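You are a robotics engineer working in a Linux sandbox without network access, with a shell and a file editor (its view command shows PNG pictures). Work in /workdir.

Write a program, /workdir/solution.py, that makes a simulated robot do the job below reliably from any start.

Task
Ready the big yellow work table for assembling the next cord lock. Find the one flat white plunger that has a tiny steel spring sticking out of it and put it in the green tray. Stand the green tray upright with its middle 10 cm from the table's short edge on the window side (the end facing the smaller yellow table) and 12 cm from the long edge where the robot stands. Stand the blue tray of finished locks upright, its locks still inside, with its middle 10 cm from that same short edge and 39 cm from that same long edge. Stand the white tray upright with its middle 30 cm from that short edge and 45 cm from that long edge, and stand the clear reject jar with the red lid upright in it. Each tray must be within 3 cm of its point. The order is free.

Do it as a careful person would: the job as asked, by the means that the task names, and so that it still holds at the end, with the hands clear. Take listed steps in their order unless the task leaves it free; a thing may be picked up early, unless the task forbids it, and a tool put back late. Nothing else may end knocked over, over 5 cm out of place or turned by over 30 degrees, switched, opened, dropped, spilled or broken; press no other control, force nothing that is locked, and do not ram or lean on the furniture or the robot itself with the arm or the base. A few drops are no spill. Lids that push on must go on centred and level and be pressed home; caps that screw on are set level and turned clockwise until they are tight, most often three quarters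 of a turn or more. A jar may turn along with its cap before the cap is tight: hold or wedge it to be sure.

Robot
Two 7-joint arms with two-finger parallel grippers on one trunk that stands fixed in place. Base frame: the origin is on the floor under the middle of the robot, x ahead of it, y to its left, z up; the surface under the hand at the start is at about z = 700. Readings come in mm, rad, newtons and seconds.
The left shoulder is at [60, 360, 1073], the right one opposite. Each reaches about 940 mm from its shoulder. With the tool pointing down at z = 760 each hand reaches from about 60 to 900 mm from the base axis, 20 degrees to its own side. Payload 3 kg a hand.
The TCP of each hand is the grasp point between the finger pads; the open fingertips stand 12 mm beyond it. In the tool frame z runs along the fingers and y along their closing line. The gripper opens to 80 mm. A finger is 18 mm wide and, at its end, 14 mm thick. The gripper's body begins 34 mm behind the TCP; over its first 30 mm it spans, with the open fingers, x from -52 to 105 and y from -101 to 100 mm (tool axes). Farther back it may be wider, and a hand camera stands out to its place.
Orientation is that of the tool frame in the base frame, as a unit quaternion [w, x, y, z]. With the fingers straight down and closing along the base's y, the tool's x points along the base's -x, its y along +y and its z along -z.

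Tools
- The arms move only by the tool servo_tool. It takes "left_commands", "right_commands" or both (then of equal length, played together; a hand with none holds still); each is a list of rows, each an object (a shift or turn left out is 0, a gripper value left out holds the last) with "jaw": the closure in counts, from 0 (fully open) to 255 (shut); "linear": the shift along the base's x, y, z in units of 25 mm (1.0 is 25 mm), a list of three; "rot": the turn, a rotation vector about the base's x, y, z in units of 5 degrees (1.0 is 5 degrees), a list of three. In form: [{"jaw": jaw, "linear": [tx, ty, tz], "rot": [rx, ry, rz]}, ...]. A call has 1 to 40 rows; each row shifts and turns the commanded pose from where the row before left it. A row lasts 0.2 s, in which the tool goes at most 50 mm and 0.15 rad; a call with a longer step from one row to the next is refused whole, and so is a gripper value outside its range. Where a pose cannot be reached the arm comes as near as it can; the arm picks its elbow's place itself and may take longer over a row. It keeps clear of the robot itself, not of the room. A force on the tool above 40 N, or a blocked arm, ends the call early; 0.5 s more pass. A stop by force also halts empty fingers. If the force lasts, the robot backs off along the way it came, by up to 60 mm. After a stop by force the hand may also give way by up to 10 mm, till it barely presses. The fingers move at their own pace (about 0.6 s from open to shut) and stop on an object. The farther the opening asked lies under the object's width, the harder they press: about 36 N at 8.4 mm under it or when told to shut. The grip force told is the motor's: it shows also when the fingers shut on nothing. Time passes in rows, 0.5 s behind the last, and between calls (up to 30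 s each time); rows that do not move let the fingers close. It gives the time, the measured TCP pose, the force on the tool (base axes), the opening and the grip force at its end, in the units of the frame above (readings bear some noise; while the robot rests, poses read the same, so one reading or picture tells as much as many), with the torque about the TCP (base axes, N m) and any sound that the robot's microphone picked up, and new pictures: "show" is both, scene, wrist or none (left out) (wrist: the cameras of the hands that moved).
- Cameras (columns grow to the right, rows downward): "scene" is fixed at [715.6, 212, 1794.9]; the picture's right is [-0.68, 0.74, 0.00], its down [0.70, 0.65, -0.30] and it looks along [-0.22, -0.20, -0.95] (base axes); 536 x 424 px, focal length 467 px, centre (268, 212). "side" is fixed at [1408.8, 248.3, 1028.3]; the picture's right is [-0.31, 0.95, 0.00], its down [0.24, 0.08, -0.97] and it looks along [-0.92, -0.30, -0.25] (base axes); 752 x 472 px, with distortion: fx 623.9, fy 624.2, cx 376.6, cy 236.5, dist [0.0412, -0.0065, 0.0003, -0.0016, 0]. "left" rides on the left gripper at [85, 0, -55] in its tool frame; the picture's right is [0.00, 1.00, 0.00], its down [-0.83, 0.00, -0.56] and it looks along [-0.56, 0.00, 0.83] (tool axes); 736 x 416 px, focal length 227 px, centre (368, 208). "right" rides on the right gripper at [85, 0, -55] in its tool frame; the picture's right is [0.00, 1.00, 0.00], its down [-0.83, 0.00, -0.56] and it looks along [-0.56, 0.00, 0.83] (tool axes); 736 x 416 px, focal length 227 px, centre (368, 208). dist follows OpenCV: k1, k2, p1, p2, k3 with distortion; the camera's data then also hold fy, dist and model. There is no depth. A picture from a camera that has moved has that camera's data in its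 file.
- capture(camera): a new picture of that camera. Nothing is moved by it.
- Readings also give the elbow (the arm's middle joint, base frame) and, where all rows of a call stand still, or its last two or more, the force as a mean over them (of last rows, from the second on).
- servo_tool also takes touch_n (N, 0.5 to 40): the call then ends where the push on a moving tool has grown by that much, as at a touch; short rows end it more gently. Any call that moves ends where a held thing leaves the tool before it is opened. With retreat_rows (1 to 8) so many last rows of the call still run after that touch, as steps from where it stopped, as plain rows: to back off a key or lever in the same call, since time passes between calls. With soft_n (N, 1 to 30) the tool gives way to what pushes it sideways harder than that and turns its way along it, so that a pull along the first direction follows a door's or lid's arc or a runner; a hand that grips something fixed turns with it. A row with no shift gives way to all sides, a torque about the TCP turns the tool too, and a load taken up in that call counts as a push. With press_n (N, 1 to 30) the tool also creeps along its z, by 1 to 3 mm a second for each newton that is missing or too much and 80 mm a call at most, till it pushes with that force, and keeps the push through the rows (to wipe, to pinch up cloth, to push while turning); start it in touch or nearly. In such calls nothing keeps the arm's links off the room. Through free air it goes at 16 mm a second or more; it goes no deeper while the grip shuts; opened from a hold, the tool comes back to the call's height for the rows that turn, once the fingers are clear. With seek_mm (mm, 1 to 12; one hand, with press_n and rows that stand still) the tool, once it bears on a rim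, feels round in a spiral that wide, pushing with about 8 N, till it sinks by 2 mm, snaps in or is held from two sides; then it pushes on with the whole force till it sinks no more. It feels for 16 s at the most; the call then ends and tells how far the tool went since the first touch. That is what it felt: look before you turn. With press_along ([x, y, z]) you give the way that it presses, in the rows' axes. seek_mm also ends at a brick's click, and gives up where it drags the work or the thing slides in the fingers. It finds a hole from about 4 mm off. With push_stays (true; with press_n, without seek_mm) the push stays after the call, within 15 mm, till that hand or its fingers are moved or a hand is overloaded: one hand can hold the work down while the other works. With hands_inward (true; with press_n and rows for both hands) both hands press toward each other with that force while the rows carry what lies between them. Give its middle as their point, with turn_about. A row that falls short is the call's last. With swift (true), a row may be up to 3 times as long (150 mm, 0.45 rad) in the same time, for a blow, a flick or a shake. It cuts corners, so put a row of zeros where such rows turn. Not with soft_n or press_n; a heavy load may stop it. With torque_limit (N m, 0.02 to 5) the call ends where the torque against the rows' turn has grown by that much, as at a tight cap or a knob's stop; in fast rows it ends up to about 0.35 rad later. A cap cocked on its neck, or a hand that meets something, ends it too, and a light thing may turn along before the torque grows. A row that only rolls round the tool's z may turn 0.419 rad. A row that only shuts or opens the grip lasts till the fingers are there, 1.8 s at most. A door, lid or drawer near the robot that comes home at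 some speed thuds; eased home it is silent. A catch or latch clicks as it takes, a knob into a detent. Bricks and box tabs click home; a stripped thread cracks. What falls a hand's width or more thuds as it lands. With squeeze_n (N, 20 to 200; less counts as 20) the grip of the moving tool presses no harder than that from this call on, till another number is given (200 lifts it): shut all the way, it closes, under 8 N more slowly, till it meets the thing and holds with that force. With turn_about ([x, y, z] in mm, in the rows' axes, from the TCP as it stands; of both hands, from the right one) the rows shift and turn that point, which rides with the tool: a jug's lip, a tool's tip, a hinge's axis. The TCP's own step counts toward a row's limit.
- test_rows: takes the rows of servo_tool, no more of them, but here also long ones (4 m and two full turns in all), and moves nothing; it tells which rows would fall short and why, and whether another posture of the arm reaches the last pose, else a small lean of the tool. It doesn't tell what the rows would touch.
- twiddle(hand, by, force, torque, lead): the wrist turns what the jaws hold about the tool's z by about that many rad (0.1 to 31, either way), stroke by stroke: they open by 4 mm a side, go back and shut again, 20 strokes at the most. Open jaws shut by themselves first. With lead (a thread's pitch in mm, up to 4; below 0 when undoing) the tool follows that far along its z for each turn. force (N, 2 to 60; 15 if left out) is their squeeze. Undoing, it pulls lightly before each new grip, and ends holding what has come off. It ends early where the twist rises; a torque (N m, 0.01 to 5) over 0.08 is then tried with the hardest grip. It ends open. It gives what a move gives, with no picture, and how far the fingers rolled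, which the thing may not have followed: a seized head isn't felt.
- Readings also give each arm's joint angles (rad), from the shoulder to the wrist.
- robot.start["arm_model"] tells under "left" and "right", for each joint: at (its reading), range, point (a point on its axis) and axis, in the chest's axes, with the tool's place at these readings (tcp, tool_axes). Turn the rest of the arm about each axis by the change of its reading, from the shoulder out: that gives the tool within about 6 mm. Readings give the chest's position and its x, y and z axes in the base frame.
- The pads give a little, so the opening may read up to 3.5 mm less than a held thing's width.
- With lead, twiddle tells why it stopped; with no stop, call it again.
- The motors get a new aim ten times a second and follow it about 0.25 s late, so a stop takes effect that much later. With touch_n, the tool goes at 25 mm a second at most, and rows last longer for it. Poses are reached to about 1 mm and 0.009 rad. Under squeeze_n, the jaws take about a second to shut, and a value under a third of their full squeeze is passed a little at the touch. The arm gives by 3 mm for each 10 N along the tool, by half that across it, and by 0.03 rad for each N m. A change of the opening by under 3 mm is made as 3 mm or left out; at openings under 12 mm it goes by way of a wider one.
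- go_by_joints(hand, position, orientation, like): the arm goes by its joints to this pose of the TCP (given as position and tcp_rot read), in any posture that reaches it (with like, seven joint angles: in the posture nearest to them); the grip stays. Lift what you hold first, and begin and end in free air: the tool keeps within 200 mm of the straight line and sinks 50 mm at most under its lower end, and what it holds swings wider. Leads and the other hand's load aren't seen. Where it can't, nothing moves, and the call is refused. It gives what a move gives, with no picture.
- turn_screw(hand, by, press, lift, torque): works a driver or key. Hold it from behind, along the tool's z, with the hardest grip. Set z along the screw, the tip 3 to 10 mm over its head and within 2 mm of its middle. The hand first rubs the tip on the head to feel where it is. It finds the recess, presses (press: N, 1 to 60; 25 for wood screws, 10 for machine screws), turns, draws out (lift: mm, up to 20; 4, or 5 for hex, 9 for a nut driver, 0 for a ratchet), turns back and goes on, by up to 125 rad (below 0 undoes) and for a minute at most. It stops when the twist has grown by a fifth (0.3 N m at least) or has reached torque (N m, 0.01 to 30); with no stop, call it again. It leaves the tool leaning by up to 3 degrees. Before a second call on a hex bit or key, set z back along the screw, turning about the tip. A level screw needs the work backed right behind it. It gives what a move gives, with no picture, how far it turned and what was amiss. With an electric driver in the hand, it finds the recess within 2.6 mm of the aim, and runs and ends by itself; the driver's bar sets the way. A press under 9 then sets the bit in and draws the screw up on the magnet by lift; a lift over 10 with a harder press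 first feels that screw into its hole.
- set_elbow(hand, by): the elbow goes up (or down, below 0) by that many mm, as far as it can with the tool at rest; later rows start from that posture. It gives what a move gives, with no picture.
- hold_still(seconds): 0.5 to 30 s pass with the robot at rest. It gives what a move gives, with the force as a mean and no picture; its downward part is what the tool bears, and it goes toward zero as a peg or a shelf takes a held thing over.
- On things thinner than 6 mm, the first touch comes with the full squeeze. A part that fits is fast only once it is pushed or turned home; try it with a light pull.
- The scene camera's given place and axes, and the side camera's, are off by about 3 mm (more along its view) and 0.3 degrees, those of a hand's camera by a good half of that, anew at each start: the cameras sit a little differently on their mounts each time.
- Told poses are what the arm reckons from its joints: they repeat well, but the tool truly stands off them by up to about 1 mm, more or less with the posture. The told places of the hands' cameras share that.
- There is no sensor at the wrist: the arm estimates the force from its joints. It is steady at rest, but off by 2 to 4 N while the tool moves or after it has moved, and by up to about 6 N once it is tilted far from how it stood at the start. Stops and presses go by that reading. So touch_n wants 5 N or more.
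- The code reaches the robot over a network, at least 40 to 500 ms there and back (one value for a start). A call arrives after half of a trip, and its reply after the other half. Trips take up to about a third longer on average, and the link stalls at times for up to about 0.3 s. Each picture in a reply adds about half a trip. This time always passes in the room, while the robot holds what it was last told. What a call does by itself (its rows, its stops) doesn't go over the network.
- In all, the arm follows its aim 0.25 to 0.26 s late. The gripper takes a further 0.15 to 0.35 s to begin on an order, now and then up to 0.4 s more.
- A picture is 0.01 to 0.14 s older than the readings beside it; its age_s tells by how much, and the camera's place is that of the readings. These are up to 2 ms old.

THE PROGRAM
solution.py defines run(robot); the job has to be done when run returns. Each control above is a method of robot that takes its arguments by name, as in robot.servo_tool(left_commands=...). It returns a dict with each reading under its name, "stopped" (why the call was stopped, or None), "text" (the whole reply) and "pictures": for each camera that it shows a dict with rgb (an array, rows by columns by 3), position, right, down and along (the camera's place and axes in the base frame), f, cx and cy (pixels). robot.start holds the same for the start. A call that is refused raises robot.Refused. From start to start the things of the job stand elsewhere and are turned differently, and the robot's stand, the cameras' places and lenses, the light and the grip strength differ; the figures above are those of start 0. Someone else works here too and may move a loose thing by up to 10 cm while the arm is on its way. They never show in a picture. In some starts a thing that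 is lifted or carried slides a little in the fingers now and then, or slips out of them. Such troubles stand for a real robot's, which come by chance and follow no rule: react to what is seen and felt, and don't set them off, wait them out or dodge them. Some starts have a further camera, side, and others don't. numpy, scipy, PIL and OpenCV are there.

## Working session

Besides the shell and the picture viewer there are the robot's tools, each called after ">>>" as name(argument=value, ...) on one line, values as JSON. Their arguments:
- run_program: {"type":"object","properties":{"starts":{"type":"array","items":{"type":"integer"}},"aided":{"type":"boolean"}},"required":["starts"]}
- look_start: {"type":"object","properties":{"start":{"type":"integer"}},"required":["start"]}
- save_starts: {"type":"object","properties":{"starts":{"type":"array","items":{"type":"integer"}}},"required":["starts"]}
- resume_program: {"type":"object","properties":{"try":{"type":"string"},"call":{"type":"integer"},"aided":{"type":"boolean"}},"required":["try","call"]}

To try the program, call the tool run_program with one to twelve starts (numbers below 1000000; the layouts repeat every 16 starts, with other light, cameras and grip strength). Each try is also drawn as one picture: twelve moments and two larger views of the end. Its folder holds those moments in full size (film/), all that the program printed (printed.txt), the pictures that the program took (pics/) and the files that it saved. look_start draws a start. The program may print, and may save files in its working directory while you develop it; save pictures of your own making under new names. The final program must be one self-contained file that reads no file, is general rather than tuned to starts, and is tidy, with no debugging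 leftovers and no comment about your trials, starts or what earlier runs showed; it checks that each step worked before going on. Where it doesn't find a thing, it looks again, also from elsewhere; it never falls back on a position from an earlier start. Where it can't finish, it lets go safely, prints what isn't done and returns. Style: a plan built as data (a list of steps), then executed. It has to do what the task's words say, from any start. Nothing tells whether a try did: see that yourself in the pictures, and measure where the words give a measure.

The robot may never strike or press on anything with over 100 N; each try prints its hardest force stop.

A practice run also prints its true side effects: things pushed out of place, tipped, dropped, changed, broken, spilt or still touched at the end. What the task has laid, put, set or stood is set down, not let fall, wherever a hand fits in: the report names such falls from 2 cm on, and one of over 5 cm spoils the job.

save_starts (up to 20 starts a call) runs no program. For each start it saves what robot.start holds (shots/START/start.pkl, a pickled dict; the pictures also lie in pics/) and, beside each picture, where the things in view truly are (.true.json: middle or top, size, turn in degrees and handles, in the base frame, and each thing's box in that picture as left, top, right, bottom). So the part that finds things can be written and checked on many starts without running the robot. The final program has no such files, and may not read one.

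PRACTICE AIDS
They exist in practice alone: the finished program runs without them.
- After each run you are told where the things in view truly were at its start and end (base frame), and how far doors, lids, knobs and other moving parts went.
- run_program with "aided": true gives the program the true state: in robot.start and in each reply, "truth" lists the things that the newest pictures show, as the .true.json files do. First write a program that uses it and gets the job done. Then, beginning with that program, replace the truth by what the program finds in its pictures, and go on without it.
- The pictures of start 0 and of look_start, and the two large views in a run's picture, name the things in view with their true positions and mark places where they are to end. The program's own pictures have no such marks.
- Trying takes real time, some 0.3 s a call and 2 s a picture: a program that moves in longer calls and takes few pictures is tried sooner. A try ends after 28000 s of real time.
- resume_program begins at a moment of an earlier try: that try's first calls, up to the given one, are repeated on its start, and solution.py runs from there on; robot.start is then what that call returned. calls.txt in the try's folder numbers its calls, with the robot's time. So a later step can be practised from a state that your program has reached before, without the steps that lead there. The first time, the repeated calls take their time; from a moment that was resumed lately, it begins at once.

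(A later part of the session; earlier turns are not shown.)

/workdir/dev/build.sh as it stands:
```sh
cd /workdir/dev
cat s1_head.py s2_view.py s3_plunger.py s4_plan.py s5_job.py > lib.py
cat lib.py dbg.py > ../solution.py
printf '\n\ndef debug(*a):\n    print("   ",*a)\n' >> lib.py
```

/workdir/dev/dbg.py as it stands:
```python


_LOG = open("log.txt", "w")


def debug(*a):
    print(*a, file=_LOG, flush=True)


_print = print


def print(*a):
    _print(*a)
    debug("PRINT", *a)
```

```bash
cd /workdir && cat dev/s5_job.py
```

```text
# ---------------------------------------------------------------------------- moving

class Arms:
    """Moves the hands through poses and keeps the newest readings."""

    def __init__(self, robot):
        self.robot = robot
        self.reading = dict(robot.start)

    def pose(self, hand):
        position, axes = tool_pose(self.reading, hand)
        angle = np.degrees(np.arccos(np.clip(-axes[2, 2], -1, 1)))
        pose = np.array([*position, 0.0, *(angle * unit(bearing(axes[:, 2])))])
        heading = (tool_axes(pose).T @ axes)[:, 0]
        pose[3] = wrist_yaw(hand, position, -bearing(heading))
        return pose

    def width(self, hand):
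        return self.reading[hand + "_width"]

    def picture(self, camera):
        self.reading.update(self.robot.capture(camera=camera))
        return View(camera, self.reading["pictures"][camera], self.reading)

    def _rows(self, hand, poses, pace, turn_pace):
        chain = [self.pose(hand)]
        for pose in poses:
            change = pose - chain[-1]
            turn = abs(change[3]) + np.linalg.norm(change[4:])
            count = int(np.ceil(max(np.linalg.norm(change[:3]) / pace, turn / turn_pace, 1)))
            chain.extend(np.linspace(chain[-1], pose, count + 1)[1:])
        chain = np.array(chain)
        attitude = Rotation.from_matrix(tool_axes(chain))
        turns = np.degrees((attitude[1:] * attitude[:-1].inv()).as_rotvec())
        return [{"linear": (shift / 25).tolist(), "rot": (turn / 5).tolist()}
                for shift, turn in zip(np.diff(chain[:, :3], axis=0), turns)]

    def _send(self, hand, rows, **options):
        self.reading.update(self.robot.servo_tool(**{hand + "_commands": rows}, **options))
        return self.reading["stopped"]

    def can_follow(self, hand, poses):
        rows = self._rows(hand, poses, 2000.0, 170.0)
        reply = self.robot.test_rows(**{hand + "_commands": rows})
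        debug("test", reply["text"][:200])
        return hand + " hand would fall short" not in reply

    def follow(self, hand, poses, pace=45.0, turn_pace=8.0, opening=None):
        """Go through the poses in mm and degrees a row; trouble if the hand does not arrive."""
        rows = self._rows(hand, poses, pace, turn_pace)
        if opening is not None:
            rows[-1]["jaw"] = jaw_counts(opening)
        for first in range(0, len(rows), 40):
            if self._send(hand, rows[first:first + 40]):
                raise Trouble(f"the {hand} hand was {self.reading['stopped']}")
        if np.linalg.norm(self.pose(hand)[:3] - poses[-1][:3]) > 8:
            raise Trouble(f"the {hand} hand fell short of its aim")

    def travel(self, hand, pose, opening=None):
        """Bring an empty hand to a pose by way of free air, with the other one out of its way."""
        for other in HANDS:
            if other != hand:
                self.park(other)
        self.follow(hand, swing(hand, self.pose(hand), pose), opening=opening)

    def park(self, hand):
        if np.abs(self.pose(hand) - PARKED[hand]).max() > 10:
            self.follow(hand, swing(hand, self.pose(hand), PARKED[hand]), opening=80.0)

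    def jaws(self, hand, opening):
        self._send(hand, [{"jaw": jaw_counts(opening)}])
        return self.width(hand)

    def feel(self, hand, pose, pace=4.0, force=6.0):
        """Go gently toward a pose till the hand touches something; tells how far it stayed away."""
        self._send(hand, self._rows(hand, [pose], pace, 2.0)[:40], touch_n=force)
        return float(np.linalg.norm(self.pose(hand)[:3] - pose[:3]))

    def feel_surely(self, hand, pose, early):
        """As feel, but a touch more than `early` before the pose has to be felt twice."""
        short = self.feel(hand, pose)
        return self.feel(hand, pose, 2.0, 7.0) if short > early else short


def jaw_counts(opening):
    return int(round(255 * (1 - opening / 80)))


# ---------------------------------------------------------------------------- doing the job

HELD_WIDTH = {"plunger": (9.0, 21.0), "jar": (48.0, 68.0),
              "green tray": (0.9, 12.0), "blue tray": (0.9, 12.0), "white tray": (0.9, 12.0)}
CLOSE_ENOUGH = 12.0    # for a tray to count as standing at its point
SPRING_SCORE = 0.17    # from here on a plunger counts as having a spring


class Job:
    """What is known of the table, and the steps that change it."""

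    def __init__(self, robot):
        self.arms = Arms(robot)
        self.table = None
        self.places = {}
        self.clutter = None
        self.fresh = False
        self.plunger_hint = None
        self.plunger_view = None
        self.plunger_in_tray = False
        self.locks_area = None

    # ------------------------------------------------------------------ looking

    def survey(self):
        """With the hands parked, find the table, the trays, the jar and all else that stands about."""
        if self.fresh:
            return
        for hand in sorted(HANDS, key=lambda hand: self.arms.pose(hand)[2]):
            self.arms.park(hand)
        views = [self.arms.picture(camera) for camera in ("scene",) + HANDS]
        for other_side in ("left", "right", None):
            found = self._recognise(views)
            if len(found) == len(SHAPES) or other_side is None:
                break
            self.arms.travel(other_side, OVER_TABLE[other_side])
            views.append(self.arms.picture(other_side))
        if self.table is None:
            raise Trouble("the table's edges are not to be seen")
        for name in SHAPES:
            known = self.places.pop(name, None)
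            if name in found:
                same = known and np.linalg.norm(known.xy - found[name].xy) < 12
                self.places[name] = known._replace(yaw=found[name].yaw) if same else found[name]
                for view in views:
                    view.hide(body_points(name, found[name], 9.0))
        self.clutter = clutter_heights(views, self.table)
        self.fresh = True
        debug("survey", {k: (np.round(p.xy).tolist(), round(p.yaw)) for k, p in self.places.items()})

    def _recognise(self, views):
        if self.table is None:
            try:
                self.table = Table(views)
            except Trouble:
                return {}
        grid = Grid((150, -800), (1150, 800), 3.0)
        places = {name: find(name, views, grid, self.table.inset(grid.xy) > 0) for name in SHAPES}
        return {name: place for name, place in places.items() if place}

    def place_of(self, name):
        if name not in self.places:
            raise Trouble(f"the {name} is not to be seen")
        return self.places[name]

    def look_at(self, xy, height):
        """A hand camera's view of a point of the table, or None if no hand gets there."""
        for hand, pose in itertools.islice(looking_poses(xy, height), 4):
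            if self.arms.can_follow(hand, swing(hand, self.arms.pose(hand), pose)):
                self.arms.travel(hand, pose, 80.0)
                return self.arms.picture(hand)
        return None

    def refind(self, name, view):
        """Measure a tray's or the jar's place anew in a close view; tells how far off it was."""
        known = self.place_of(name)
        grid = Grid.about(known.xy, 230, 2.0)
        place = view and find(name, [view], grid, np.linalg.norm(grid.xy - known.xy, axis=-1) < 130, self.standing_height(name))
        if not place:
            raise Trouble(f"the {name} is not where it was seen")
        if name == "jar":
            place = place._replace(yaw=known.yaw)
        place = place._replace(yaw=known.yaw + wrap(place.yaw - known.yaw, 180))
        self.places[name] = place
        debug("refind", name, np.round(place.xy, 1), round(place.yaw, 1), round(place.score, 2))
        return np.linalg.norm(place.xy - known.xy) + abs(place.yaw - known.yaw)

    def inspect(self, name):
        """Look into a tray from above, and note what it holds."""
        view = self.look_at(self.place_of(name).xy, 250.0)
        if view and name == "white tray" and "jar" in self.places:
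            if self.jar_in_tray(40.0):
                self.refind("jar", view)
            view.hide(body_points("jar", self.places["jar"], 3.0))
        self.refind(name, view)
        area = white_area(view, name, self.places[name])
        debug("area", name, area)
        if name == "green tray":
            self.plunger_in_tray = area > 60
        elif name == "blue tray":
            self.locks_area = (self.locks_area[0] if self.locks_area else area, area)

    def spring_plunger_in(self, view):
        found = spring_plungers(view, self.table)
        debug("plungers", [(np.round(p.xy, 1).tolist(), round(p.yaw), round(p.score, 2)) for p in found[:2]])
        return found[0] if found and found[0].score > SPRING_SCORE else None

    def search_plunger(self):
        """Look closely at all small things on the table, the likeliest first, till one has a spring."""
        hint = self.goal_point("green tray") if self.plunger_hint is None else self.plunger_hint
        small = self.clutter == HEIGHT_OF["small parts"]
        spots = MAP.xy[small & ~ndimage.binary_erosion(small, iterations=4)]
        if self.plunger_hint is not None:
            spots = np.vstack([hint, spots])
        bare = MAP.xy[::6, ::6].reshape(-1, 2)
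        bare = bare[(self.table.inset(bare) > 0) & (np.linalg.norm(bare - hint, axis=1) < 350)]
        for height, unseen in ((180.0, spots), (150.0, bare)):
            for _ in range(8):
                if not len(unseen):
                    break
                spot = unseen[np.argmin(np.linalg.norm(unseen - hint, axis=1))]
                view = self.look_at(spot, height)
                place = view and self.spring_plunger_in(view)
                if place:
                    self.places["plunger"], self.plunger_view, self.plunger_hint = place, view, place.xy
                    return
                seen = np.linalg.norm(unseen - spot, axis=1) < 25
                if view:
                    around = at_height(unseen[:, None] + 18 * unit(np.arange(0, 360, 90)).T, TABLE_Z)
                    steep = np.linalg.norm(unseen - view.position[:2], axis=1) < 0.8 * height
                    seen |= view.sees(around).all(1) & steep
                unseen = unseen[~seen]
        raise Trouble("no plunger with a spring is to be seen")

    # ------------------------------------------------------------------ reckoning

    def goal_point(self, name):
        return next(self.table.point(*aim) for action, thing, aim in PLAN if (action, thing) == ("stand at", name))

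    def jar_in_tray(self, room=-18.0):
        """Whether the jar's middle lies inside the white tray's outline, grown by `room`."""
        return ("jar" in self.places and "white tray" in self.places
                and footprint("white tray", self.places["white tray"], self.places["jar"].xy) < room)

    def standing_height(self, name):
        return TRAY_FLOOR if name == "jar" and self.jar_in_tray() else 0.0

    def heights(self, *without):
        heights = self.clutter.copy()
        for name, place in self.places.items():
            distance = footprint(name, place, MAP.xy)
            if name not in SHAPES:
                heights[(distance < 8) & (heights <= HEIGHT_OF["small parts"])] = 0
            if name not in without:
                top = SHAPES[name].height if name in SHAPES else HEIGHT_OF["small parts"]
                heights[distance < 2] = np.maximum(heights[distance < 2], top)
        return heights

    def grasps(self, name):
        place = self.place_of(name)
        if name == "plunger":
            return plunger_grasps(place, self.plunger_view, self.table)
        return jar_grasps(place, self.standing_height(name)) if name == "jar" else tray_grasps(name, place)

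    def choose_route(self, name, goal, resting_cost):
        """The cheapest route that the arm itself confirms, from the approach to the setting down."""
        place = self.place_of(name)
        router = Router(name, place, goal, self.table, self.heights(name), self.heights(name, goal.into), resting_cost)
        for route in itertools.islice(router.routes(self.grasps(name)), 8):
            hold = route.grasp.hold
            grip = hand_poses(hold, place.xy, route.grasp.yaw)
            way = [*swing(hold.hand, self.arms.pose(hold.hand), along_tool(grip, -HOVER[name])), grip,
                   *route.poses[::len(route.poses) // 20 + 1], route.poses[-1],
                   raised(route.poses[-1], hold.z - route.poses[-1][2])]
            debug("route", name, hold, round(route.grasp.yaw), "cost", round(route.cost), "lift",
                  round(route.poses[:, 2].max() - hold.z), "to", np.round(route.poses[-1]), route.arrives)
            if self.arms.can_follow(hold.hand, way):
                return route
        raise Trouble(f"no hand can take the {name} from where it is")

    # ------------------------------------------------------------------ handling

    def holds(self, hand, name):
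        low, high = HELD_WIDTH[name]
        return low < self.arms.width(hand) < high

    def approach(self, name, grasp):
        """Hover before the grasp and look once more; gives the hand's pose for it, None if the thing has moved."""
        hold, known = grasp.hold, self.places[name]
        self.arms.travel(hold.hand, along_tool(hand_poses(hold, known.xy, grasp.yaw), -HOVER[name]), hold.opening)
        view = self.arms.picture(hold.hand)
        if name == "plunger":
            found = spring_plungers(view, self.table)
            same = [place for place in found if np.linalg.norm(place.xy - known.xy) < 8 and place.score > 0.08]
            debug("hover plunger", [(np.round(p.xy, 1).tolist(), round(p.yaw), round(p.score, 2)) for p in found[:2]])
            if not same or abs(wrap(same[0].yaw - known.yaw)) > 10:
                raise Trouble("the plunger is not where it was seen")
            self.places[name] = same[0]._replace(yaw=known.yaw + wrap(same[0].yaw - known.yaw))
        elif self.refind(name, view) > 20:
            raise Trouble(f"the {name} has been moved")
        place = self.places[name]
        return hand_poses(hold, place.xy, grasp.yaw + place.yaw - known.yaw)

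    def grip(self, name, hand, pose):
        """Bring the open fingers round the thing, by touch, and shut them."""
        self.arms.follow(hand, [along_tool(pose, -HOVER[name])], 15.0)
        self.arms.follow(hand, [along_tool(pose, -50.0 if name == "jar" else -30.0)], 15.0)
        if name == "plunger":
            self.arms.follow(hand, [raised(pose, 12.0)], 8.0)
            short = self.arms.feel_surely(hand, raised(pose, -6.0), 7.3)
            debug("touch", short, self.arms.pose(hand))
            if short > 7.3:
                raise Trouble("a finger came down on something beside the plunger")
            self.arms.follow(hand, [raised(self.arms.pose(hand), 1.3)])
        elif self.arms.feel_surely(hand, pose, 3.0) > 3.0:
            raise Trouble(f"a finger came down on the {name} or on something beside it")
        self.arms.jaws(hand, 0.0)
        debug("shut", self.arms.width(hand))
        if not self.holds(hand, name):
            raise Trouble(f"the fingers shut to {self.arms.width(hand):.1f} mm, so they do not hold the {name}")

    def set_down(self, hand, pose):
        """Lower the held thing till it stands; tells whether that was as low as expected."""
        if self.arms.pose(hand)[2] > pose[2] + 25:
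            self.arms.follow(hand, [raised(pose, self.arms.pose(hand)[2] - pose[2])], 10.0)
        short = self.arms.feel_surely(hand, raised(pose, -5.0), 9.0)
        debug("set down", short, self.arms.width(hand))
        return short < 20.0

    def let_go(self, name, hold):
        """Open the fingers, unless they are empty, and draw them back along their own line."""
        if self.arms.width(hold.hand) > HELD_WIDTH[name][0]:
            self.arms.jaws(hold.hand, hold.opening)
        self.arms.follow(hold.hand, [along_tool(self.arms.pose(hold.hand), -45.0)], 12.0)

    def aim_into(self, name, hand, goal, pose):
        """Check from above that the receiving tray is still there, and centre the pose on it."""
        view = self.arms.picture(hand)
        if name == "jar":
            tcp = self.arms.pose(hand)
            view.hide(body_points(name, Place(tcp[:2], 0, 0), 4.0) + (tcp[2] - pose[2] + TRAY_FLOOR) * UP)
        known = self.places[goal.into]
        if self.refind(goal.into, view) > 20:
            raise Trouble(f"the {goal.into} has been moved")
        return pose + np.append(self.places[goal.into].xy - known.xy, np.zeros(4))

    def carry(self, name, goal, route):
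        """Pick a thing up, take it low along the route and set it down; in trouble, take it back."""
        hold, hand = route.grasp.hold, route.grasp.hold.hand
        self.fresh = False
        start = self.approach(name, route.grasp)
        correction = start - raised(route.poses[0], hold.z - route.poses[0][2])
        poses = route.poses + np.outer(np.clip(1 - np.arange(len(route.poses)) / 4, 0, 1), correction)
        end = raised(route.poses[-1], hold.z - route.poses[-1][2] - self.standing_height(name))
        try:
            self.grip(name, hand, start)
            try:
                self.arms.follow(hand, poses[:1], 8.0)
                self.arms.follow(hand, poses[1:], 18.0, 6.0)
                if not self.holds(hand, name):
                    raise Trouble(f"the {name} slipped out of the fingers")
                if goal.into and route.arrives:
                    end = self.aim_into(name, hand, goal, raised(end, TRAY_FLOOR))
                if not self.set_down(hand, end):
                    raise Trouble(f"the {name} came down on something")
            except Trouble:
                if self.holds(hand, name):
                    nearest = np.argmin(np.linalg.norm(poses[:, :4] - self.arms.pose(hand)[:4], axis=1))
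                    self.arms.follow(hand, poses[nearest::-1], 18.0, 6.0)
                    self.set_down(hand, start)
                raise
        finally:
            here = self.arms.pose(hand)
            self.places[name] = Place(here[:2] - turned(hold.offset, here[3]),
                                      self.places[name].yaw + here[3] - start[3], 0.0)
            if name == "plunger":
                self.plunger_hint = self.places.pop(name).xy
            self.let_go(name, hold)

    def move(self, name, goal):
        """Carry a thing to its goal or, if no hand can, to a free spot on the way there."""
        route = self.choose_route(name, goal, lambda xy: 4 * np.linalg.norm(xy - goal.xy, axis=-1))
        self.carry(name, goal, route)
        return route.arrives

    def set_aside(self, name, near):
        """Carry a thing to a free spot close to `near` that is out of every other tray's way."""
        points = [self.goal_point(thing) for action, thing, _ in PLAN if action == "stand at" and thing != name]

        def cost(xy):
            crowded = np.min([np.linalg.norm(xy - point, axis=-1) for point in points], axis=0) < 200
            return np.where(crowded, np.inf, 4 * np.linalg.norm(xy - near, axis=-1))

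        nowhere = Goal(near, -1.0, self.table.yaw, 90.0, None)
        self.carry(name, nowhere, self.choose_route(name, nowhere, cost))

    # ------------------------------------------------------------------ the steps

    def is_done(self, action, thing, aim):
        if action == "put in":
            return self.plunger_in_tray
        if action == "stand in":
            return self.jar_in_tray(-35.0)
        return thing in self.places and np.linalg.norm(self.places[thing].xy - self.table.point(*aim)) < CLOSE_ENOUGH

    def put_in(self, thing, tray):
        self.search_plunger()
        goal = Goal(self.place_of(tray).xy, 22.0, 0.0, 1.0, tray)
        route = self.choose_route(thing, goal, lambda xy: 4 * np.linalg.norm(xy - goal.xy, axis=-1))
        self.carry(thing, goal, route)
        if route.arrives:
            self.inspect(tray)

    def stand_at(self, tray, aim):
        goal = Goal(self.table.point(*aim), 0.1, self.table.yaw, 90.0, None)
        spot = Place(goal.xy, 0.0, 0.0)
        for name, place in self.places.items():
            if name != tray and name in SHAPES and footprint(name, place, spot.xy) < SHAPES[tray].length / 2 + 22:
                return self.set_aside(name, place.xy)
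        if tray == "blue tray" and self.locks_area is None:
            self.inspect(tray)
        if self.move(tray, goal):
            self.inspect(tray)

    def stand_in(self, thing, tray):
        place = self.place_of(tray)
        if self.move(thing, Goal(place.xy, 0.1, place.yaw, 180.0, tray)):
            self.inspect(tray)

    def work_through(self, plan):
        """Do the first step that is not done, till a fresh survey shows that all are."""
        actions = {"put in": self.put_in, "stand at": self.stand_at, "stand in": self.stand_in}
        tries_left = {step: 6 for step in plan}
        while True:
            self.survey()
            undone = [step for step in plan if not self.is_done(*step)]
            step = next((step for step in undone if tries_left[step]), None)
            if step is None:
                return undone
            tries_left[step] -= 1
            action, thing, aim = step
            try:
                actions[action](thing, aim)
            except Trouble as trouble:
                print(f"{thing}: {trouble}")
                self.fresh = False


def run(robot):
    job = Job(robot)
    undone = job.work_through(PLAN)
    for action, thing, aim in undone:
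        print(f"Not done: {thing}, {action} {aim}.")
    if not undone:
        print("The table is ready.")
```

```bash
cd /workdir && sh dev/build.sh && python3 -c "import ast;ast.parse(open('solution.py').read())" && nproc && ls runs | tail
```

```text
2
006_start98
006_start99
007_start104
007_start105
007_start106
007_start107
007_start108
007_start109
007_start110
007_start111
```

>>> run_program(starts=[1,2])

```text
start 1: the program crashed; ended at 9 s after 5 calls; force stops 0; side effects: none; picture: runs/008_start1/film.png
truly, at the start (base frame, mm): cord lock plunger with a spring on it middle [247.0, 16.0, 702.0], turned 39.0 degrees; pass tray top [655.0, 142.0, 704.0], turned -90.0 degrees; green parts tray middle [655.0, 142.0, 717.0], turned -90.0 degrees; assembly spot top [310.0, 150.0, 700.0], turned -90.0 degrees; blue parts tray middle [578.0, -145.0, 717.0], turned -73.0 degrees; yellow work table top [650.0, -70.0, 700.0], turned -90.0 degrees; white parts tray middle [814.0, -103.0, 715.0], turned 131.0 degrees; reject jar middle [640.0, -323.0, 744.0], turned -56.0 degrees; reject tray top [814.0, -103.0, 704.0], turned 131.0 degrees; jar lid middle [640.0, -323.0, 784.0], turned -56.0 degrees; cord lock button middle [560.0, -189.0, 708.0], slid to -0.0 (shut 0.0, open 3.0); finished cord lock middle [566.0, -187.0, 708.0], turned 108.0 degrees; cord lock button middle [562.0, -155.0, 708.0], slid to -0.0 (shut 0.0, open 3.0); finished cord lock middle [559.0, -150.0, 708.0], turned -146.0 degrees; cord lock button middle [602.0, -174.0, 708.0], slid to -0.0 (shut 0.0, open 3.0); finished cord lock middle [607.0, -177.0, 708.0], turned 61.0 degrees
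truly, at the end (base frame, mm): cord lock plunger with a spring on it middle [247.0, 16.0, 702.0], turned 39.0 degrees; pass tray top [655.0, 142.0, 704.0], turned -90.0 degrees; green parts tray middle [655.0, 142.0, 717.0], turned -90.0 degrees; assembly spot top [310.0, 150.0, 700.0], turned -90.0 degrees; blue parts tray middle [578.0, -145.0, 717.0], turned -73.0 degrees; yellow work table top [650.0, -70.0, 700.0], turned -90.0 degrees; white parts tray middle [814.0, -103.0, 715.0], turned 131.0 degrees; reject jar middle [640.0, -323.0, 744.0], turned -56.0 degrees; reject tray top [814.0, -103.0, 704.0], turned 131.0 degrees; finished cord lock middle [340.0, -355.0, 704.0], turned -90.0 degrees; cord lock button middle [346.0, -355.0, 704.0], slid to -0.0 (shut 0.0, open 3.0); finished cord lock middle [400.0, -370.0, 704.0], turned -6.0 degrees; cord lock button middle [401.0, -364.0, 704.0], slid to -0.0 (shut 0.0, open 3.0); finished cord lock middle [375.0, -310.0, 704.0], turned -72.0 degrees; finished cord lock middle [315.0, -295.0, 704.0], turned -74.0 degrees; cord lock button middle [321.0, -293.0, 704.0], slid to -0.0 (shut 0.0, open 3.0)
truly, parts that move: cord lock button slides from 0 (shut) to 3 (open) mm: -0 at the start, -0 to -0 on the way, -0 at the end
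Traceback (most recent call last):
  File "solution.py", line 1159, in run
    undone = job.work_through(PLAN)
  File "solution.py", line 1143, in work_through
    self.survey()
    ~~~~~~~~~~~^^
  File "solution.py", line 857, in survey
    debug("survey", {k: (np.round(p.xy).tolist(), round(p.yaw)) for k, p in self.places.items()})
    ~~~~~^^^^^^^^^^^^^^^^^^^^^^^^^^^^^^^^^^^^^^^^^^^^^^^^^^^^^^^^^^^^^^^^^^^^^^^^^^^^^^^^^^^^^^^^
  File "solution.py", line 1170, in debug
    print(*a, file=_LOG, flush=True)
    ~~~~~^^^^^^^^^^^^^^^^^^^^^^^^^^^
TypeError: print() got an unexpected keyword argument 'file'

start 2: the program crashed; ended at 8 s after 5 calls; force stops 0; side effects: none; picture: runs/008_start2/film.png
truly, at the start (base frame, mm): cord lock plunger with a spring on it middle [248.0, 31.0, 702.0], turned -101.0 degrees; pass tray top [678.0, 143.0, 704.0], turned -90.0 degrees; green parts tray middle [678.0, 143.0, 717.0], turned -90.0 degrees; assembly spot top [310.0, 150.0, 700.0], turned -90.0 degrees; blue parts tray middle [578.0, -172.0, 717.0], turned 33.0 degrees; yellow work table top [650.0, -70.0, 700.0], turned -90.0 degrees; white parts tray middle [825.0, 26.0, 715.0], turned -25.0 degrees; reject jar middle [642.0, -329.0, 744.0], turned 94.0 degrees; reject tray top [825.0, 26.0, 704.0], turned -25.0 degrees; cord lock button middle [559.0, -203.0, 708.0], slid to -0.0 (shut 0.0, open 3.0); jar lid middle [642.0, -329.0, 784.0], turned 94.0 degrees; finished cord lock middle [555.0, -207.0, 708.0], turned -41.0 degrees; finished cord lock middle [534.0, -172.0, 708.0], turned 132.0 degrees; cord lock button middle [529.0, -176.0, 708.0], slid to -0.0 (shut 0.0, open 3.0); finished cord lock middle [588.0, -189.0, 708.0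], turned -40.0 degrees; cord lock button middle [592.0, -184.0, 708.0], slid to -0.0 (shut 0.0, open 3.0)
truly, at the end (base frame, mm): cord lock plunger with a spring on it middle [248.0, 31.0, 702.0], turned -101.0 degrees; pass tray top [678.0, 143.0, 704.0], turned -90.0 degrees; green parts tray middle [678.0, 143.0, 717.0], turned -90.0 degrees; assembly spot top [310.0, 150.0, 700.0], turned -90.0 degrees; blue parts tray middle [578.0, -172.0, 717.0], turned 33.0 degrees; yellow work table top [650.0, -70.0, 700.0], turned -90.0 degrees; white parts tray middle [825.0, 26.0, 715.0], turned -25.0 degrees; reject jar middle [642.0, -329.0, 744.0], turned 94.0 degrees; reject tray top [825.0, 26.0, 704.0], turned -25.0 degrees; finished cord lock middle [340.0, -355.0, 704.0], turned -90.0 degrees; finished cord lock middle [400.0, -370.0, 704.0], turned -6.0 degrees; cord lock button middle [401.0, -364.0, 704.0], slid to -0.0 (shut 0.0, open 3.0); finished cord lock middle [375.0, -310.0, 704.0], turned -72.0 degrees; finished cord lock middle [315.0, -295.0, 704.0], turned -74.0 degrees; cord lock button middle [321.0, -293.0, 704.0], slid to -0.0 (shut 0.0, open 3.0); parts scoop middle [350.0, -510.0, 716.0], turned -75.0 degrees
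truly, parts that move: cord lock button slides from 0 (shut) to 3 (open) mm: -0 at the start, -0 to -0 on the way, -0 at the end
Traceback (most recent call last):
  File "solution.py", line 1159, in run
    undone = job.work_through(PLAN)
  File "solution.py", line 1143, in work_through
    self.survey()
    ~~~~~~~~~~~^^
  File "solution.py", line 857, in survey
    debug("survey", {k: (np.round(p.xy).tolist(), round(p.yaw)) for k, p in self.places.items()})
    ~~~~~^^^^^^^^^^^^^^^^^^^^^^^^^^^^^^^^^^^^^^^^^^^^^^^^^^^^^^^^^^^^^^^^^^^^^^^^^^^^^^^^^^^^^^^^
  File "solution.py", line 1170, in debug
    print(*a, file=_LOG, flush=True)
    ~~~~~^^^^^^^^^^^^^^^^^^^^^^^^^^^
TypeError: print() got an unexpected keyword argument 'file'
```

```bash
cd /workdir && cat > dev/dbg.py <<'EOF'


_LOG = open("log.txt", "w")


def debug(*a):
    _LOG.write(" ".join(str(x) for x in a) + "\n")
    _LOG.flush()


_print = print


def print(*a):
    _print(*a)
    debug("PRINT", *a)
EOF
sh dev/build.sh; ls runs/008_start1
```

```text
calls.txt
film
film.png
log.txt
pics
printed.txt
solution.py
```

>>> run_program(starts=[1,2])

```text
start 1: the program ran to its end; ended at 245 s after 120 calls; force stops 0; side effects: none; picture: runs/009_start1/film.png
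truly, at the start (base frame, mm): cord lock plunger with a spring on it middle [247.0, 16.0, 702.0], turned 39.0 degrees; pass tray top [655.0, 142.0, 704.0], turned -90.0 degrees; green parts tray middle [655.0, 142.0, 717.0], turned -90.0 degrees; assembly spot top [310.0, 150.0, 700.0], turned -90.0 degrees; blue parts tray middle [578.0, -145.0, 717.0], turned -73.0 degrees; yellow work table top [650.0, -70.0, 700.0], turned -90.0 degrees; white parts tray middle [814.0, -103.0, 715.0], turned 131.0 degrees; reject jar middle [640.0, -323.0, 744.0], turned -56.0 degrees; reject tray top [814.0, -103.0, 704.0], turned 131.0 degrees; jar lid middle [640.0, -323.0, 784.0], turned -56.0 degrees; cord lock button middle [560.0, -189.0, 708.0], slid to -0.0 (shut 0.0, open 3.0); finished cord lock middle [566.0, -187.0, 708.0], turned 108.0 degrees; cord lock button middle [562.0, -155.0, 708.0], slid to -0.0 (shut 0.0, open 3.0); finished cord lock middle [559.0, -150.0, 708.0], turned -146.0 degrees; cord lock button middle [602.0, -174.0, 708.0], slid to -0.0 (shut 0.0, open 3.0); finished cord lock middle [607.0, -177.0, 708.0], turned 61.0 degrees
truly, at the end (base frame, mm): cord lock plunger with a spring on it middle [341.0, 232.0, 706.0], turned 90.0 degrees; pass tray top [340.0, 232.0, 704.0], turned -90.0 degrees; green parts tray middle [340.0, 232.0, 717.0], turned -90.0 degrees; assembly spot top [310.0, 150.0, 700.0], turned -90.0 degrees; blue parts tray middle [610.0, 233.0, 717.0], turned -180.0 degrees; yellow work table top [650.0, -70.0, 700.0], turned -90.0 degrees; white parts tray middle [666.0, 32.0, 715.0], turned -180.0 degrees; reject jar middle [666.0, 31.0, 748.0], turned -57.0 degrees; reject tray top [666.0, 32.0, 704.0], turned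 -180.0 degrees; finished cord lock middle [340.0, -355.0, 704.0], turned -90.0 degrees; cord lock button middle [346.0, -355.0, 704.0], slid to -0.0 (shut 0.0, open 3.0); finished cord lock middle [400.0, -370.0, 704.0], turned -6.0 degrees; cord lock button middle [401.0, -364.0, 704.0], slid to -0.0 (shut 0.0, open 3.0); finished cord lock middle [375.0, -310.0, 704.0], turned -72.0 degrees; finished cord lock middle [315.0, -295.0, 704.0], turned -74.0 degrees; cord lock button middle [321.0, -293.0, 704.0], slid to -0.0 (shut 0.0, open 3.0)
truly, parts that move: cord lock button slides from 0 (shut) to 3 (open) mm: -0 at the start, -0 to -0 on the way, -0 at the end; kitchen scale tare button slides from 0 (shut) to 2 (open) mm: -0 at the start, -0 to -0 on the way, -0 at the end
green tray: the green tray is not where it was seen
blue tray: the blue tray is not where it was seen
The table is ready.

start 2: the program ran to its end; ended at 215 s after 117 calls; force stops 0; side effects: none; picture: runs/009_start2/film.png
truly, at the start (base frame, mm): cord lock plunger with a spring on it middle [248.0, 31.0, 702.0], turned -101.0 degrees; pass tray top [678.0, 143.0, 704.0], turned -90.0 degrees; green parts tray middle [678.0, 143.0, 717.0], turned -90.0 degrees; assembly spot top [310.0, 150.0, 700.0], turned -90.0 degrees; blue parts tray middle [578.0, -172.0, 717.0], turned 33.0 degrees; yellow work table top [650.0, -70.0, 700.0], turned -90.0 degrees; white parts tray middle [825.0, 26.0, 715.0], turned -25.0 degrees; reject jar middle [642.0, -329.0, 744.0], turned 94.0 degrees; reject tray top [825.0, 26.0, 704.0], turned -25.0 degrees; cord lock button middle [559.0, -203.0, 708.0], slid to -0.0 (shut 0.0, open 3.0); jar lid middle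 [642.0, -329.0, 784.0], turned 94.0 degrees; finished cord lock middle [555.0, -207.0, 708.0], turned -41.0 degrees; finished cord lock middle [534.0, -172.0, 708.0], turned 132.0 degrees; cord lock button middle [529.0, -176.0, 708.0], slid to -0.0 (shut 0.0, open 3.0); finished cord lock middle [588.0, -189.0, 708.0], turned -40.0 degrees; cord lock button middle [592.0, -184.0, 708.0], slid to -0.0 (shut 0.0, open 3.0)
truly, at the end (base frame, mm): cord lock plunger with a spring on it middle [338.0, 235.0, 706.0], turned -89.0 degrees; pass tray top [338.0, 235.0, 704.0], turned -90.0 degrees; green parts tray middle [338.0, 235.0, 717.0], turned -90.0 degrees; assembly spot top [310.0, 150.0, 700.0], turned -90.0 degrees; blue parts tray middle [607.0, 234.0, 717.0], turned 90.0 degrees; yellow work table top [650.0, -70.0, 700.0], turned -90.0 degrees; white parts tray middle [668.0, 32.0, 715.0], turned 0.0 degrees; reject jar middle [670.0, 31.0, 748.0], turned 94.0 degrees; reject tray top [668.0, 32.0, 704.0], turned 0.0 degrees; finished cord lock middle [340.0, -355.0, 704.0], turned -90.0 degrees; finished cord lock middle [400.0, -370.0, 704.0], turned -6.0 degrees; cord lock button middle [401.0, -364.0, 704.0], slid to -0.0 (shut 0.0, open 3.0); finished cord lock middle [375.0, -310.0, 704.0], turned -72.0 degrees; finished cord lock middle [315.0, -295.0, 704.0], turned -74.0 degrees; parts scoop middle [350.0, -510.0, 716.0], turned -75.0 degrees; finished cord lock middle [350.0, -250.0, 704.0], turned 57.0 degrees
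truly, parts that move: cord lock button slides from 0 (shut) to 3 (open) mm: -0 at the start, -0 to -0 on the way, -0 at the end; kitchen scale tare button slides from 0 (shut) to 2 (open) mm: -0 at the start, -0 to -0 on the way, -0 at the end
green tray: the green tray is not where it was seen
blue tray: the blue tray is not where it was seen
The table is ready.
```

```bash
cd /workdir; cut -c1-260 runs/009_start1/log.txt; ls runs/009_start1/pics | tr '\n' ' '
```

```text
survey {'green tray': ([654.0, 142.0], 90), 'blue tray': ([578.0, -146.0], 107), 'white tray': ([814.0, -104.0], 130), 'jar': ([641.0, -324.0], 0)}
test every row is in reach
plungers [([247.1, 15.3], 39, 0.5), ([360.5, 41.2], 299, 0.02)]
route plunger Hold(hand='left', offset=(np.float64(-1.0), 0), z=np.float64(713.0), lean=(0, 0), opening=30) -51 cost 1999 lift 45 to [653. 142. 758.   0.   0.   0.] True
test every row is in reach
hover plunger [([247.5, 15.5], 39, 0.5), ([361.7, 41.6], 301, -0.18)]
touch 5.621658272613662 [ 2.47200000e+02  1.59000000e+01  7.12600000e+02 -5.10794656e+01
 -5.40068827e-02  1.52847504e-01]
shut 16.8
refind green tray [656.5 141.6] 89.9 1.0
set down 5.941867872191217 16.8
test every row is in reach
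refind green tray [655.5 141.9] 89.9 1.0
area green tray 236.0
survey {'green tray': ([655.0, 142.0], 90), 'blue tray': ([578.0, -146.0], 106), 'white tray': ([814.0, -104.0], 130), 'jar': ([641.0, -324.0], 0)}
route green tray Hold(hand='right', offset=(0, np.float64(52.44203811574921)), z=729.0, lean=(0, -10.0), opening=28.0) 90 cost 391 lift 12 to [288. 232. 741.  90.  10.   0.] True
test every row is in reach
refind green tray [655.4 141.5] 89.9 0.95
shut 2.7
set down 4.410998338897248 2.7
test left hand would fall short: row 8 (row 8: the arm would meet the other arm; short by 35.0 mm and 0.017 rad; no clear posture reaches the last pose from here; it does with the tool turned by [-0.087, 0
test right hand would fall short: row 6, 7, 8 (row 6: the arm would meet the other arm; short by 14.0 mm and 0.087 rad; no clear posture reaches the last pose from here; it does with the tool turned by [-0
test left hand would fall short: row 7, 8 (row 7: the arm would meet the other arm; short by 26.0 mm and 0.017 rad; no clear posture reaches the last pose from here; it does with the tool turned by [-0.471
test right hand would fall short: row 7, 8 (row 7: the arm would meet the other arm; short by 13.0 mm and 0.087 rad; another posture of the arm reaches the last pose)
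PRINT green tray: the green tray is not where it was seen
survey {'green tray': ([341.0, 232.0], 90), 'blue tray': ([578.0, -146.0], 106), 'white tray': ([814.0, -104.0], 131), 'jar': ([641.0, -324.0], 0)}
test every row is in reach
refind blue tray [ 579.2 -145.4] 106.5 1.0
area blue tray 2286.0
route blue tray Hold(hand='left', offset=(0, np.float64(72.44203811574921)), z=729.0, lean=(0, -10.0), opening=28.0) 17 cost 596 lift 12 to [610. 304. 741.   0.   0. -10.] True
test left hand would fall short: row 8, 9, 10, 11, 12, 13, 14, 15, 16, 17, 18, 19, 20, 21, 22 (row 8: the arm would meet the other arm; short by 31.0 mm and 0.035 rad; another posture of the arm reaches th
route blue tray Hold(hand='left', offset=(0, np.float64(-72.44203811574921)), z=729.0, lean=(0, 10.0), opening=28.0) -163 cost 625 lift 12 to [ 610.  304.  741. -180.    0.  -10.] True
test left hand would fall short: row 8, 9, 10, 11, 12, 13, 14, 15, 16, 17, 18, 19, 20, 21 (row 8: the arm would meet the other arm; short by 29.0 mm and 0.122 rad; another posture of the arm reaches the la
route blue tray Hold(hand='right', offset=(0, np.float64(-57.44203811574921)), z=729.0, lean=(0, 10.0), opening=28.0) 107 cost 662 lift 12 to [610. 175. 741.   0.  -0.  10.] True
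test every row is in reach
refind blue tray [ 577.5 -145.4] 106.7 1.0
shut 2.6
set down 5.198167998579567 2.6
test left hand would fall short: row 6, 7, 8, 9, 10 (row 6: the arm would meet the other arm; short by 6.0 mm and 0.0 rad; no clear posture reaches the last pose from here)
test left hand would fall short: row 6, 7, 8, 9, 10 (row 6: the arm would meet the other arm; short by 8.0 mm and 0.0 rad; no clear posture reaches the last pose from here)
test left hand would fall short: row 6, 7, 8, 9, 10 (row 6: the arm would meet the other arm; short by 10.0 mm and 0.0 rad; no clear posture reaches the last pose from here)
test left hand would fall short: row 6, 7, 8, 9, 10 (row 6: the arm would meet the other arm; short by 4.0 mm and 0.0 rad; no clear posture reaches the last pose from here; it does with the tool turned by 
PRINT blue tray: the blue tray is not where it was seen
survey {'green tray': ([341.0, 232.0], 90), 'blue tray': ([611.0, 232.0], 0), 'white tray': ([814.0, -104.0], 130), 'jar': ([641.0, -324.0], 0)}
route white tray Hold(hand='right', offset=(0, np.float64(-47.44203811574921)), z=724.0, lean=(0, 10.0), opening=28.0) -50 cost 271 lift 12 to [670. -15. 736.   0.  -0.  10.] True
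test every row is in reach
refind white tray [ 817.4 -105.4] 130.7 1.0
shut 2.9
set down 5.257344708035724 2.9
test left hand would fall short: row 7, 8, 9, 10 (row 7: the arm would meet the other arm; short by 38.0 mm and 0.017 rad; no clear posture reaches the last pose from here)
test every row is in reach
refind white tray [667.8  32.2] 179.9 1.0
area white tray 8833.0
survey {'green tray': ([341.0, 232.0], 90), 'blue tray': ([611.0, 232.0], 0), 'white tray': ([668.0, 32.0], -1), 'jar': ([641.0, -324.0], 0)}
route jar Hold(hand='right', offset=(0, 0), z=np.float64(763.0), lean=(0, 0), opening=80.0) 0 cost 1573 lift 40 to [668.  32. 803.  -1.   0.   0.] True
test every row is in reach
refind jar [ 641.7 -324. ] 0.0 1.0
shut 62.7
refind white tray [667.4  31.3] -0.1 1.0
set down 4.836884551747816 62.7
test left hand would fall short: row 6, 7, 8, 9, 10 (row 6: the arm would meet the other arm; short by 41.0 mm and 0.017 rad; no clear posture reaches the last pose from here)
test every row is in reach
refind jar [667.4  30.4] -0.8 1.0
refind white tray [667.2  31.8] -0.3 1.0
area white tray 2061.0
survey {'green tray': ([341.0, 232.0], 90), 'blue tray': ([611.0, 232.0], 0), 'white tray': ([667.0, 32.0], -1), 'jar': ([667.0, 30.0], 0)}
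PRINT The table is ready.
000_left.json 000_left.png 000_right.json 000_right.png 000_scene.json 000_scene.png 000_side.json 000_side.png 004_scene.json 004_scene.png 005_left.json 005_left.png 006_right.json 006_right.png 010_left.json 010_left.png 014_left.json 014_left.png 027_left.json 027_left.png 036_left.json 036_left.png 038_scene.json 038_scene.png 039_left.json 039_left.png 040_right.json 040_right.png 045_right.json 045_right.png 064_scene.json 064_scene.png 065_left.json 065_left.png 066_right.json 066_right.png 070_right.json 070_right.png 076_right.json 076_right.png 096_scene.json 096_scene.png 097_left.json 097_left.png 098_right.json 098_right.png 102_right.json 102_right.png 117_right.json 117_right.png 120_scene.json 120_scene.png 121_left.json 121_left.png 122_right.json 122_right.png 125_right.json 125_right.png 134_right.json 134_right.png 142_right.json 142_right.png 145_scene.json 145_scene.png 146_left.json 146_left.png 147_right.json 147_right.png 
```

View /workdir/runs/009_start1/film.png

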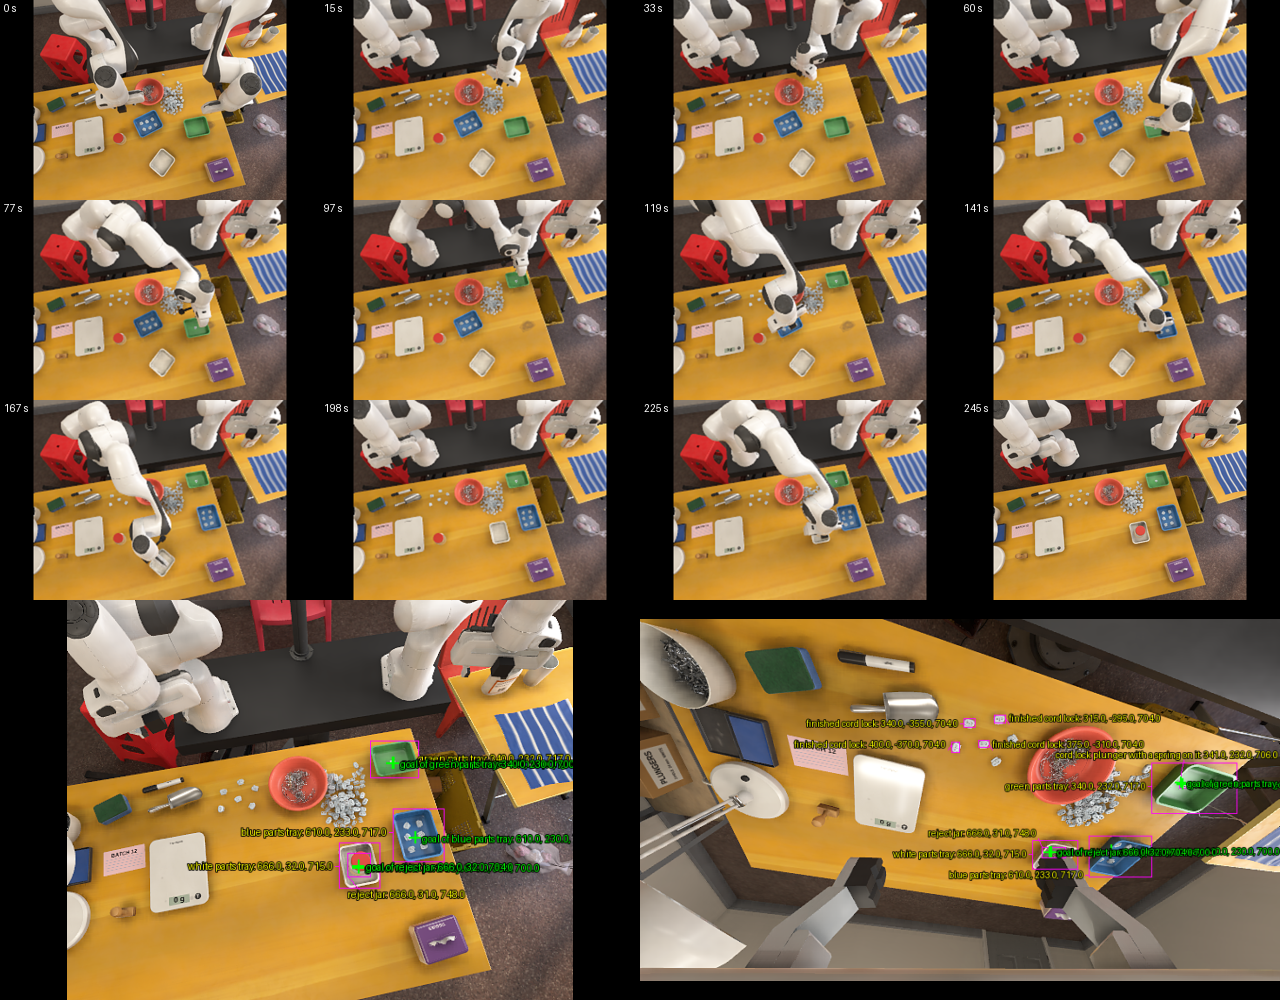

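```bash
cd /workdir/dev && cat t6.py data.py list.py && cat ../runs/009_start1/calls.txt | head -30 | cut -c1-200
```

```text
# offline planning test with a fake robot
from t1 import *
import lib,sys
class FakeArms(Arms):
    def __init__(s,a): s.a=a; s.reading=dict([d for d in a['D'] if d['tag']=='park'][0]['read'])
    def park(s,h): pass
    def picture(s,c): return V([d for d in s.a['D'] if d['tag']=='park' and d['cam']==c][0])
    def can_follow(s,h,p): return True
PL='cord lock plunger with a spring on it'
ims=[]
lib.debug=lambda *a: None
for n,a in A.items():
    if len(sys.argv)>1 and str(n) not in sys.argv[1:]: continue
    class R: start={}
    j=Job(R); j.arms=FakeArms(a); j.survey(); t0=time.time()
    v=V([d for d in a['D'] if d['tag']=='p200'][0]); j.places['plunger']=j.spring_plunger_in(v); j.plunger_view=v
    H=j.heights(); im=cv2.applyColorMap(np.clip(H*2.4,0,255).astype(np.uint8),cv2.COLORMAP_HOT); im[j.table.inset(MAP.xy)<0]=(60,40,40)
    im=cv2.resize(im,None,fx=2,fy=2,interpolation=cv2.INTER_NEAREST); out=f'{n}'
    for (action,thing,aim),col in zip(PLAN,[(255,0,255),(0,255,0),(255,128,0),(255,255,255),(0,255,255)]):
        for rep in range(3):
            if action=='stand at': goal=Goal(j.table.point(*aim),0.1,j.table.yaw,90.,None)
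            elif action=='put in': goal=Goal(j.places[aim].xy,22.,0,1.,aim)
            else: goal=Goal(j.places[aim].xy,.1,j.places[aim].yaw,180.,aim)
            try: r=j.choose_route(thing,goal,lambda xy:4*np.linalg.norm(xy-goal.xy,axis=-1))
            except Trouble as e: out+=f' | {thing[0]} NONE'; break
            h=r.grasp.hold; P=np.array([p[:2]-turned(h.offset,p[3]) for p in r.poses])
            cv2.polylines(im,[np.rint((P-MAP.low)/2.5)[:,::-1].astype(np.int32)],False,col,1)
            out+=f' | {thing[0]} {h.hand[0]} p{h.lean[0]} c{r.cost:.0f} L{r.poses[:,2].max()-h.z:.0f}'+('' if r.arrives else ' RELAY')
            j.places[thing]=Place(P[-1],j.places[thing].yaw+r.poses[-1][3]-r.grasp.yaw,0)
            if r.arrives: break
        if thing=='plunger':
            j.clutter=j.heights(*j.places) ; j.clutter[np.linalg.norm(MAP.xy-a['truth'][PL]['centre'][:2],axis=-1)<20]=0; j.places.pop('plunger')
    print(out,f'{time.time()-t0:.0f}s',flush=True); ims.append(im[150:530,200:660] if n!=104 else im[150:530,200:660])
while len(ims)%4: ims.append(ims[0]*0)
cv2.imwrite('v.png',cv2.resize(np.vstack([np.hstack(ims[i:i+4]) for i in range(0,len(ims),4)]),None,fx=.85,fy=.85,interpolation=cv2.INTER_AREA))
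import pickle,glob,re,numpy as np
def load():
    out={}
    for f in sorted(glob.glob('/workdir/runs/00[67]_start*/data.pkl')):
        out[int(re.search(r'start(\d+)',f).group(1))]=pickle.load(open(f,'rb'))
    return dict(sorted(out.items()))
import json,pickle,glob,sys
import numpy as np
for n in map(int,sys.argv[1:]):
    s=pickle.load(open(f'shots/{n}/start.pkl','rb'))
    T={}
    for f in glob.glob(f'shots/{n}/pics/*.true.json'):
        for t in json.load(open(f))['things']:
            if 'lock' in t['name'] and 'plunger' not in t['name']: continue
            T.setdefault(t['name'],t)
    print('==',n,list(s['pictures']),s['left_position'],s['right_position'],s['chest position'],s['pictures']['scene']['position'],s['pictures']['scene']['f'])
    for k,t in sorted(T.items()):
        if k in('pass tray','reject tray','jar lid'): continue
        print('   ',k[:20].ljust(20),t.get('centre',t.get('top')),t.get('size'),t.get('yaw'),t.get('tilt'))
1 4.0 s servo_tool
2 7.5 s servo_tool
3 8.0 s capture
4 8.6 s capture
5 9.1 s capture
6 10.9 s test_rows
7 15.0 s servo_tool
8 15.4 s capture
9 20.9 s test_rows
10 24.7 s servo_tool
11 25.1 s capture
12 26.7 s servo_tool
13 28.0 s servo_tool
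14 29.5 s servo_tool
15 31.5 s servo_tool
16 32.6 s servo_tool
17 34.3 s servo_tool
18 35.6 s servo_tool
19 44.5 s servo_tool
20 46.6 s servo_tool
21 47.0 s capture
22 48.5 s servo_tool
23 51.9 s servo_tool
24 53.4 s servo_tool
25 55.2 s servo_tool
26 55.6 s test_rows
27 59.7 s servo_tool
28 60.1 s capture
29 64.5 s servo_tool
30 64.9 s capture
```

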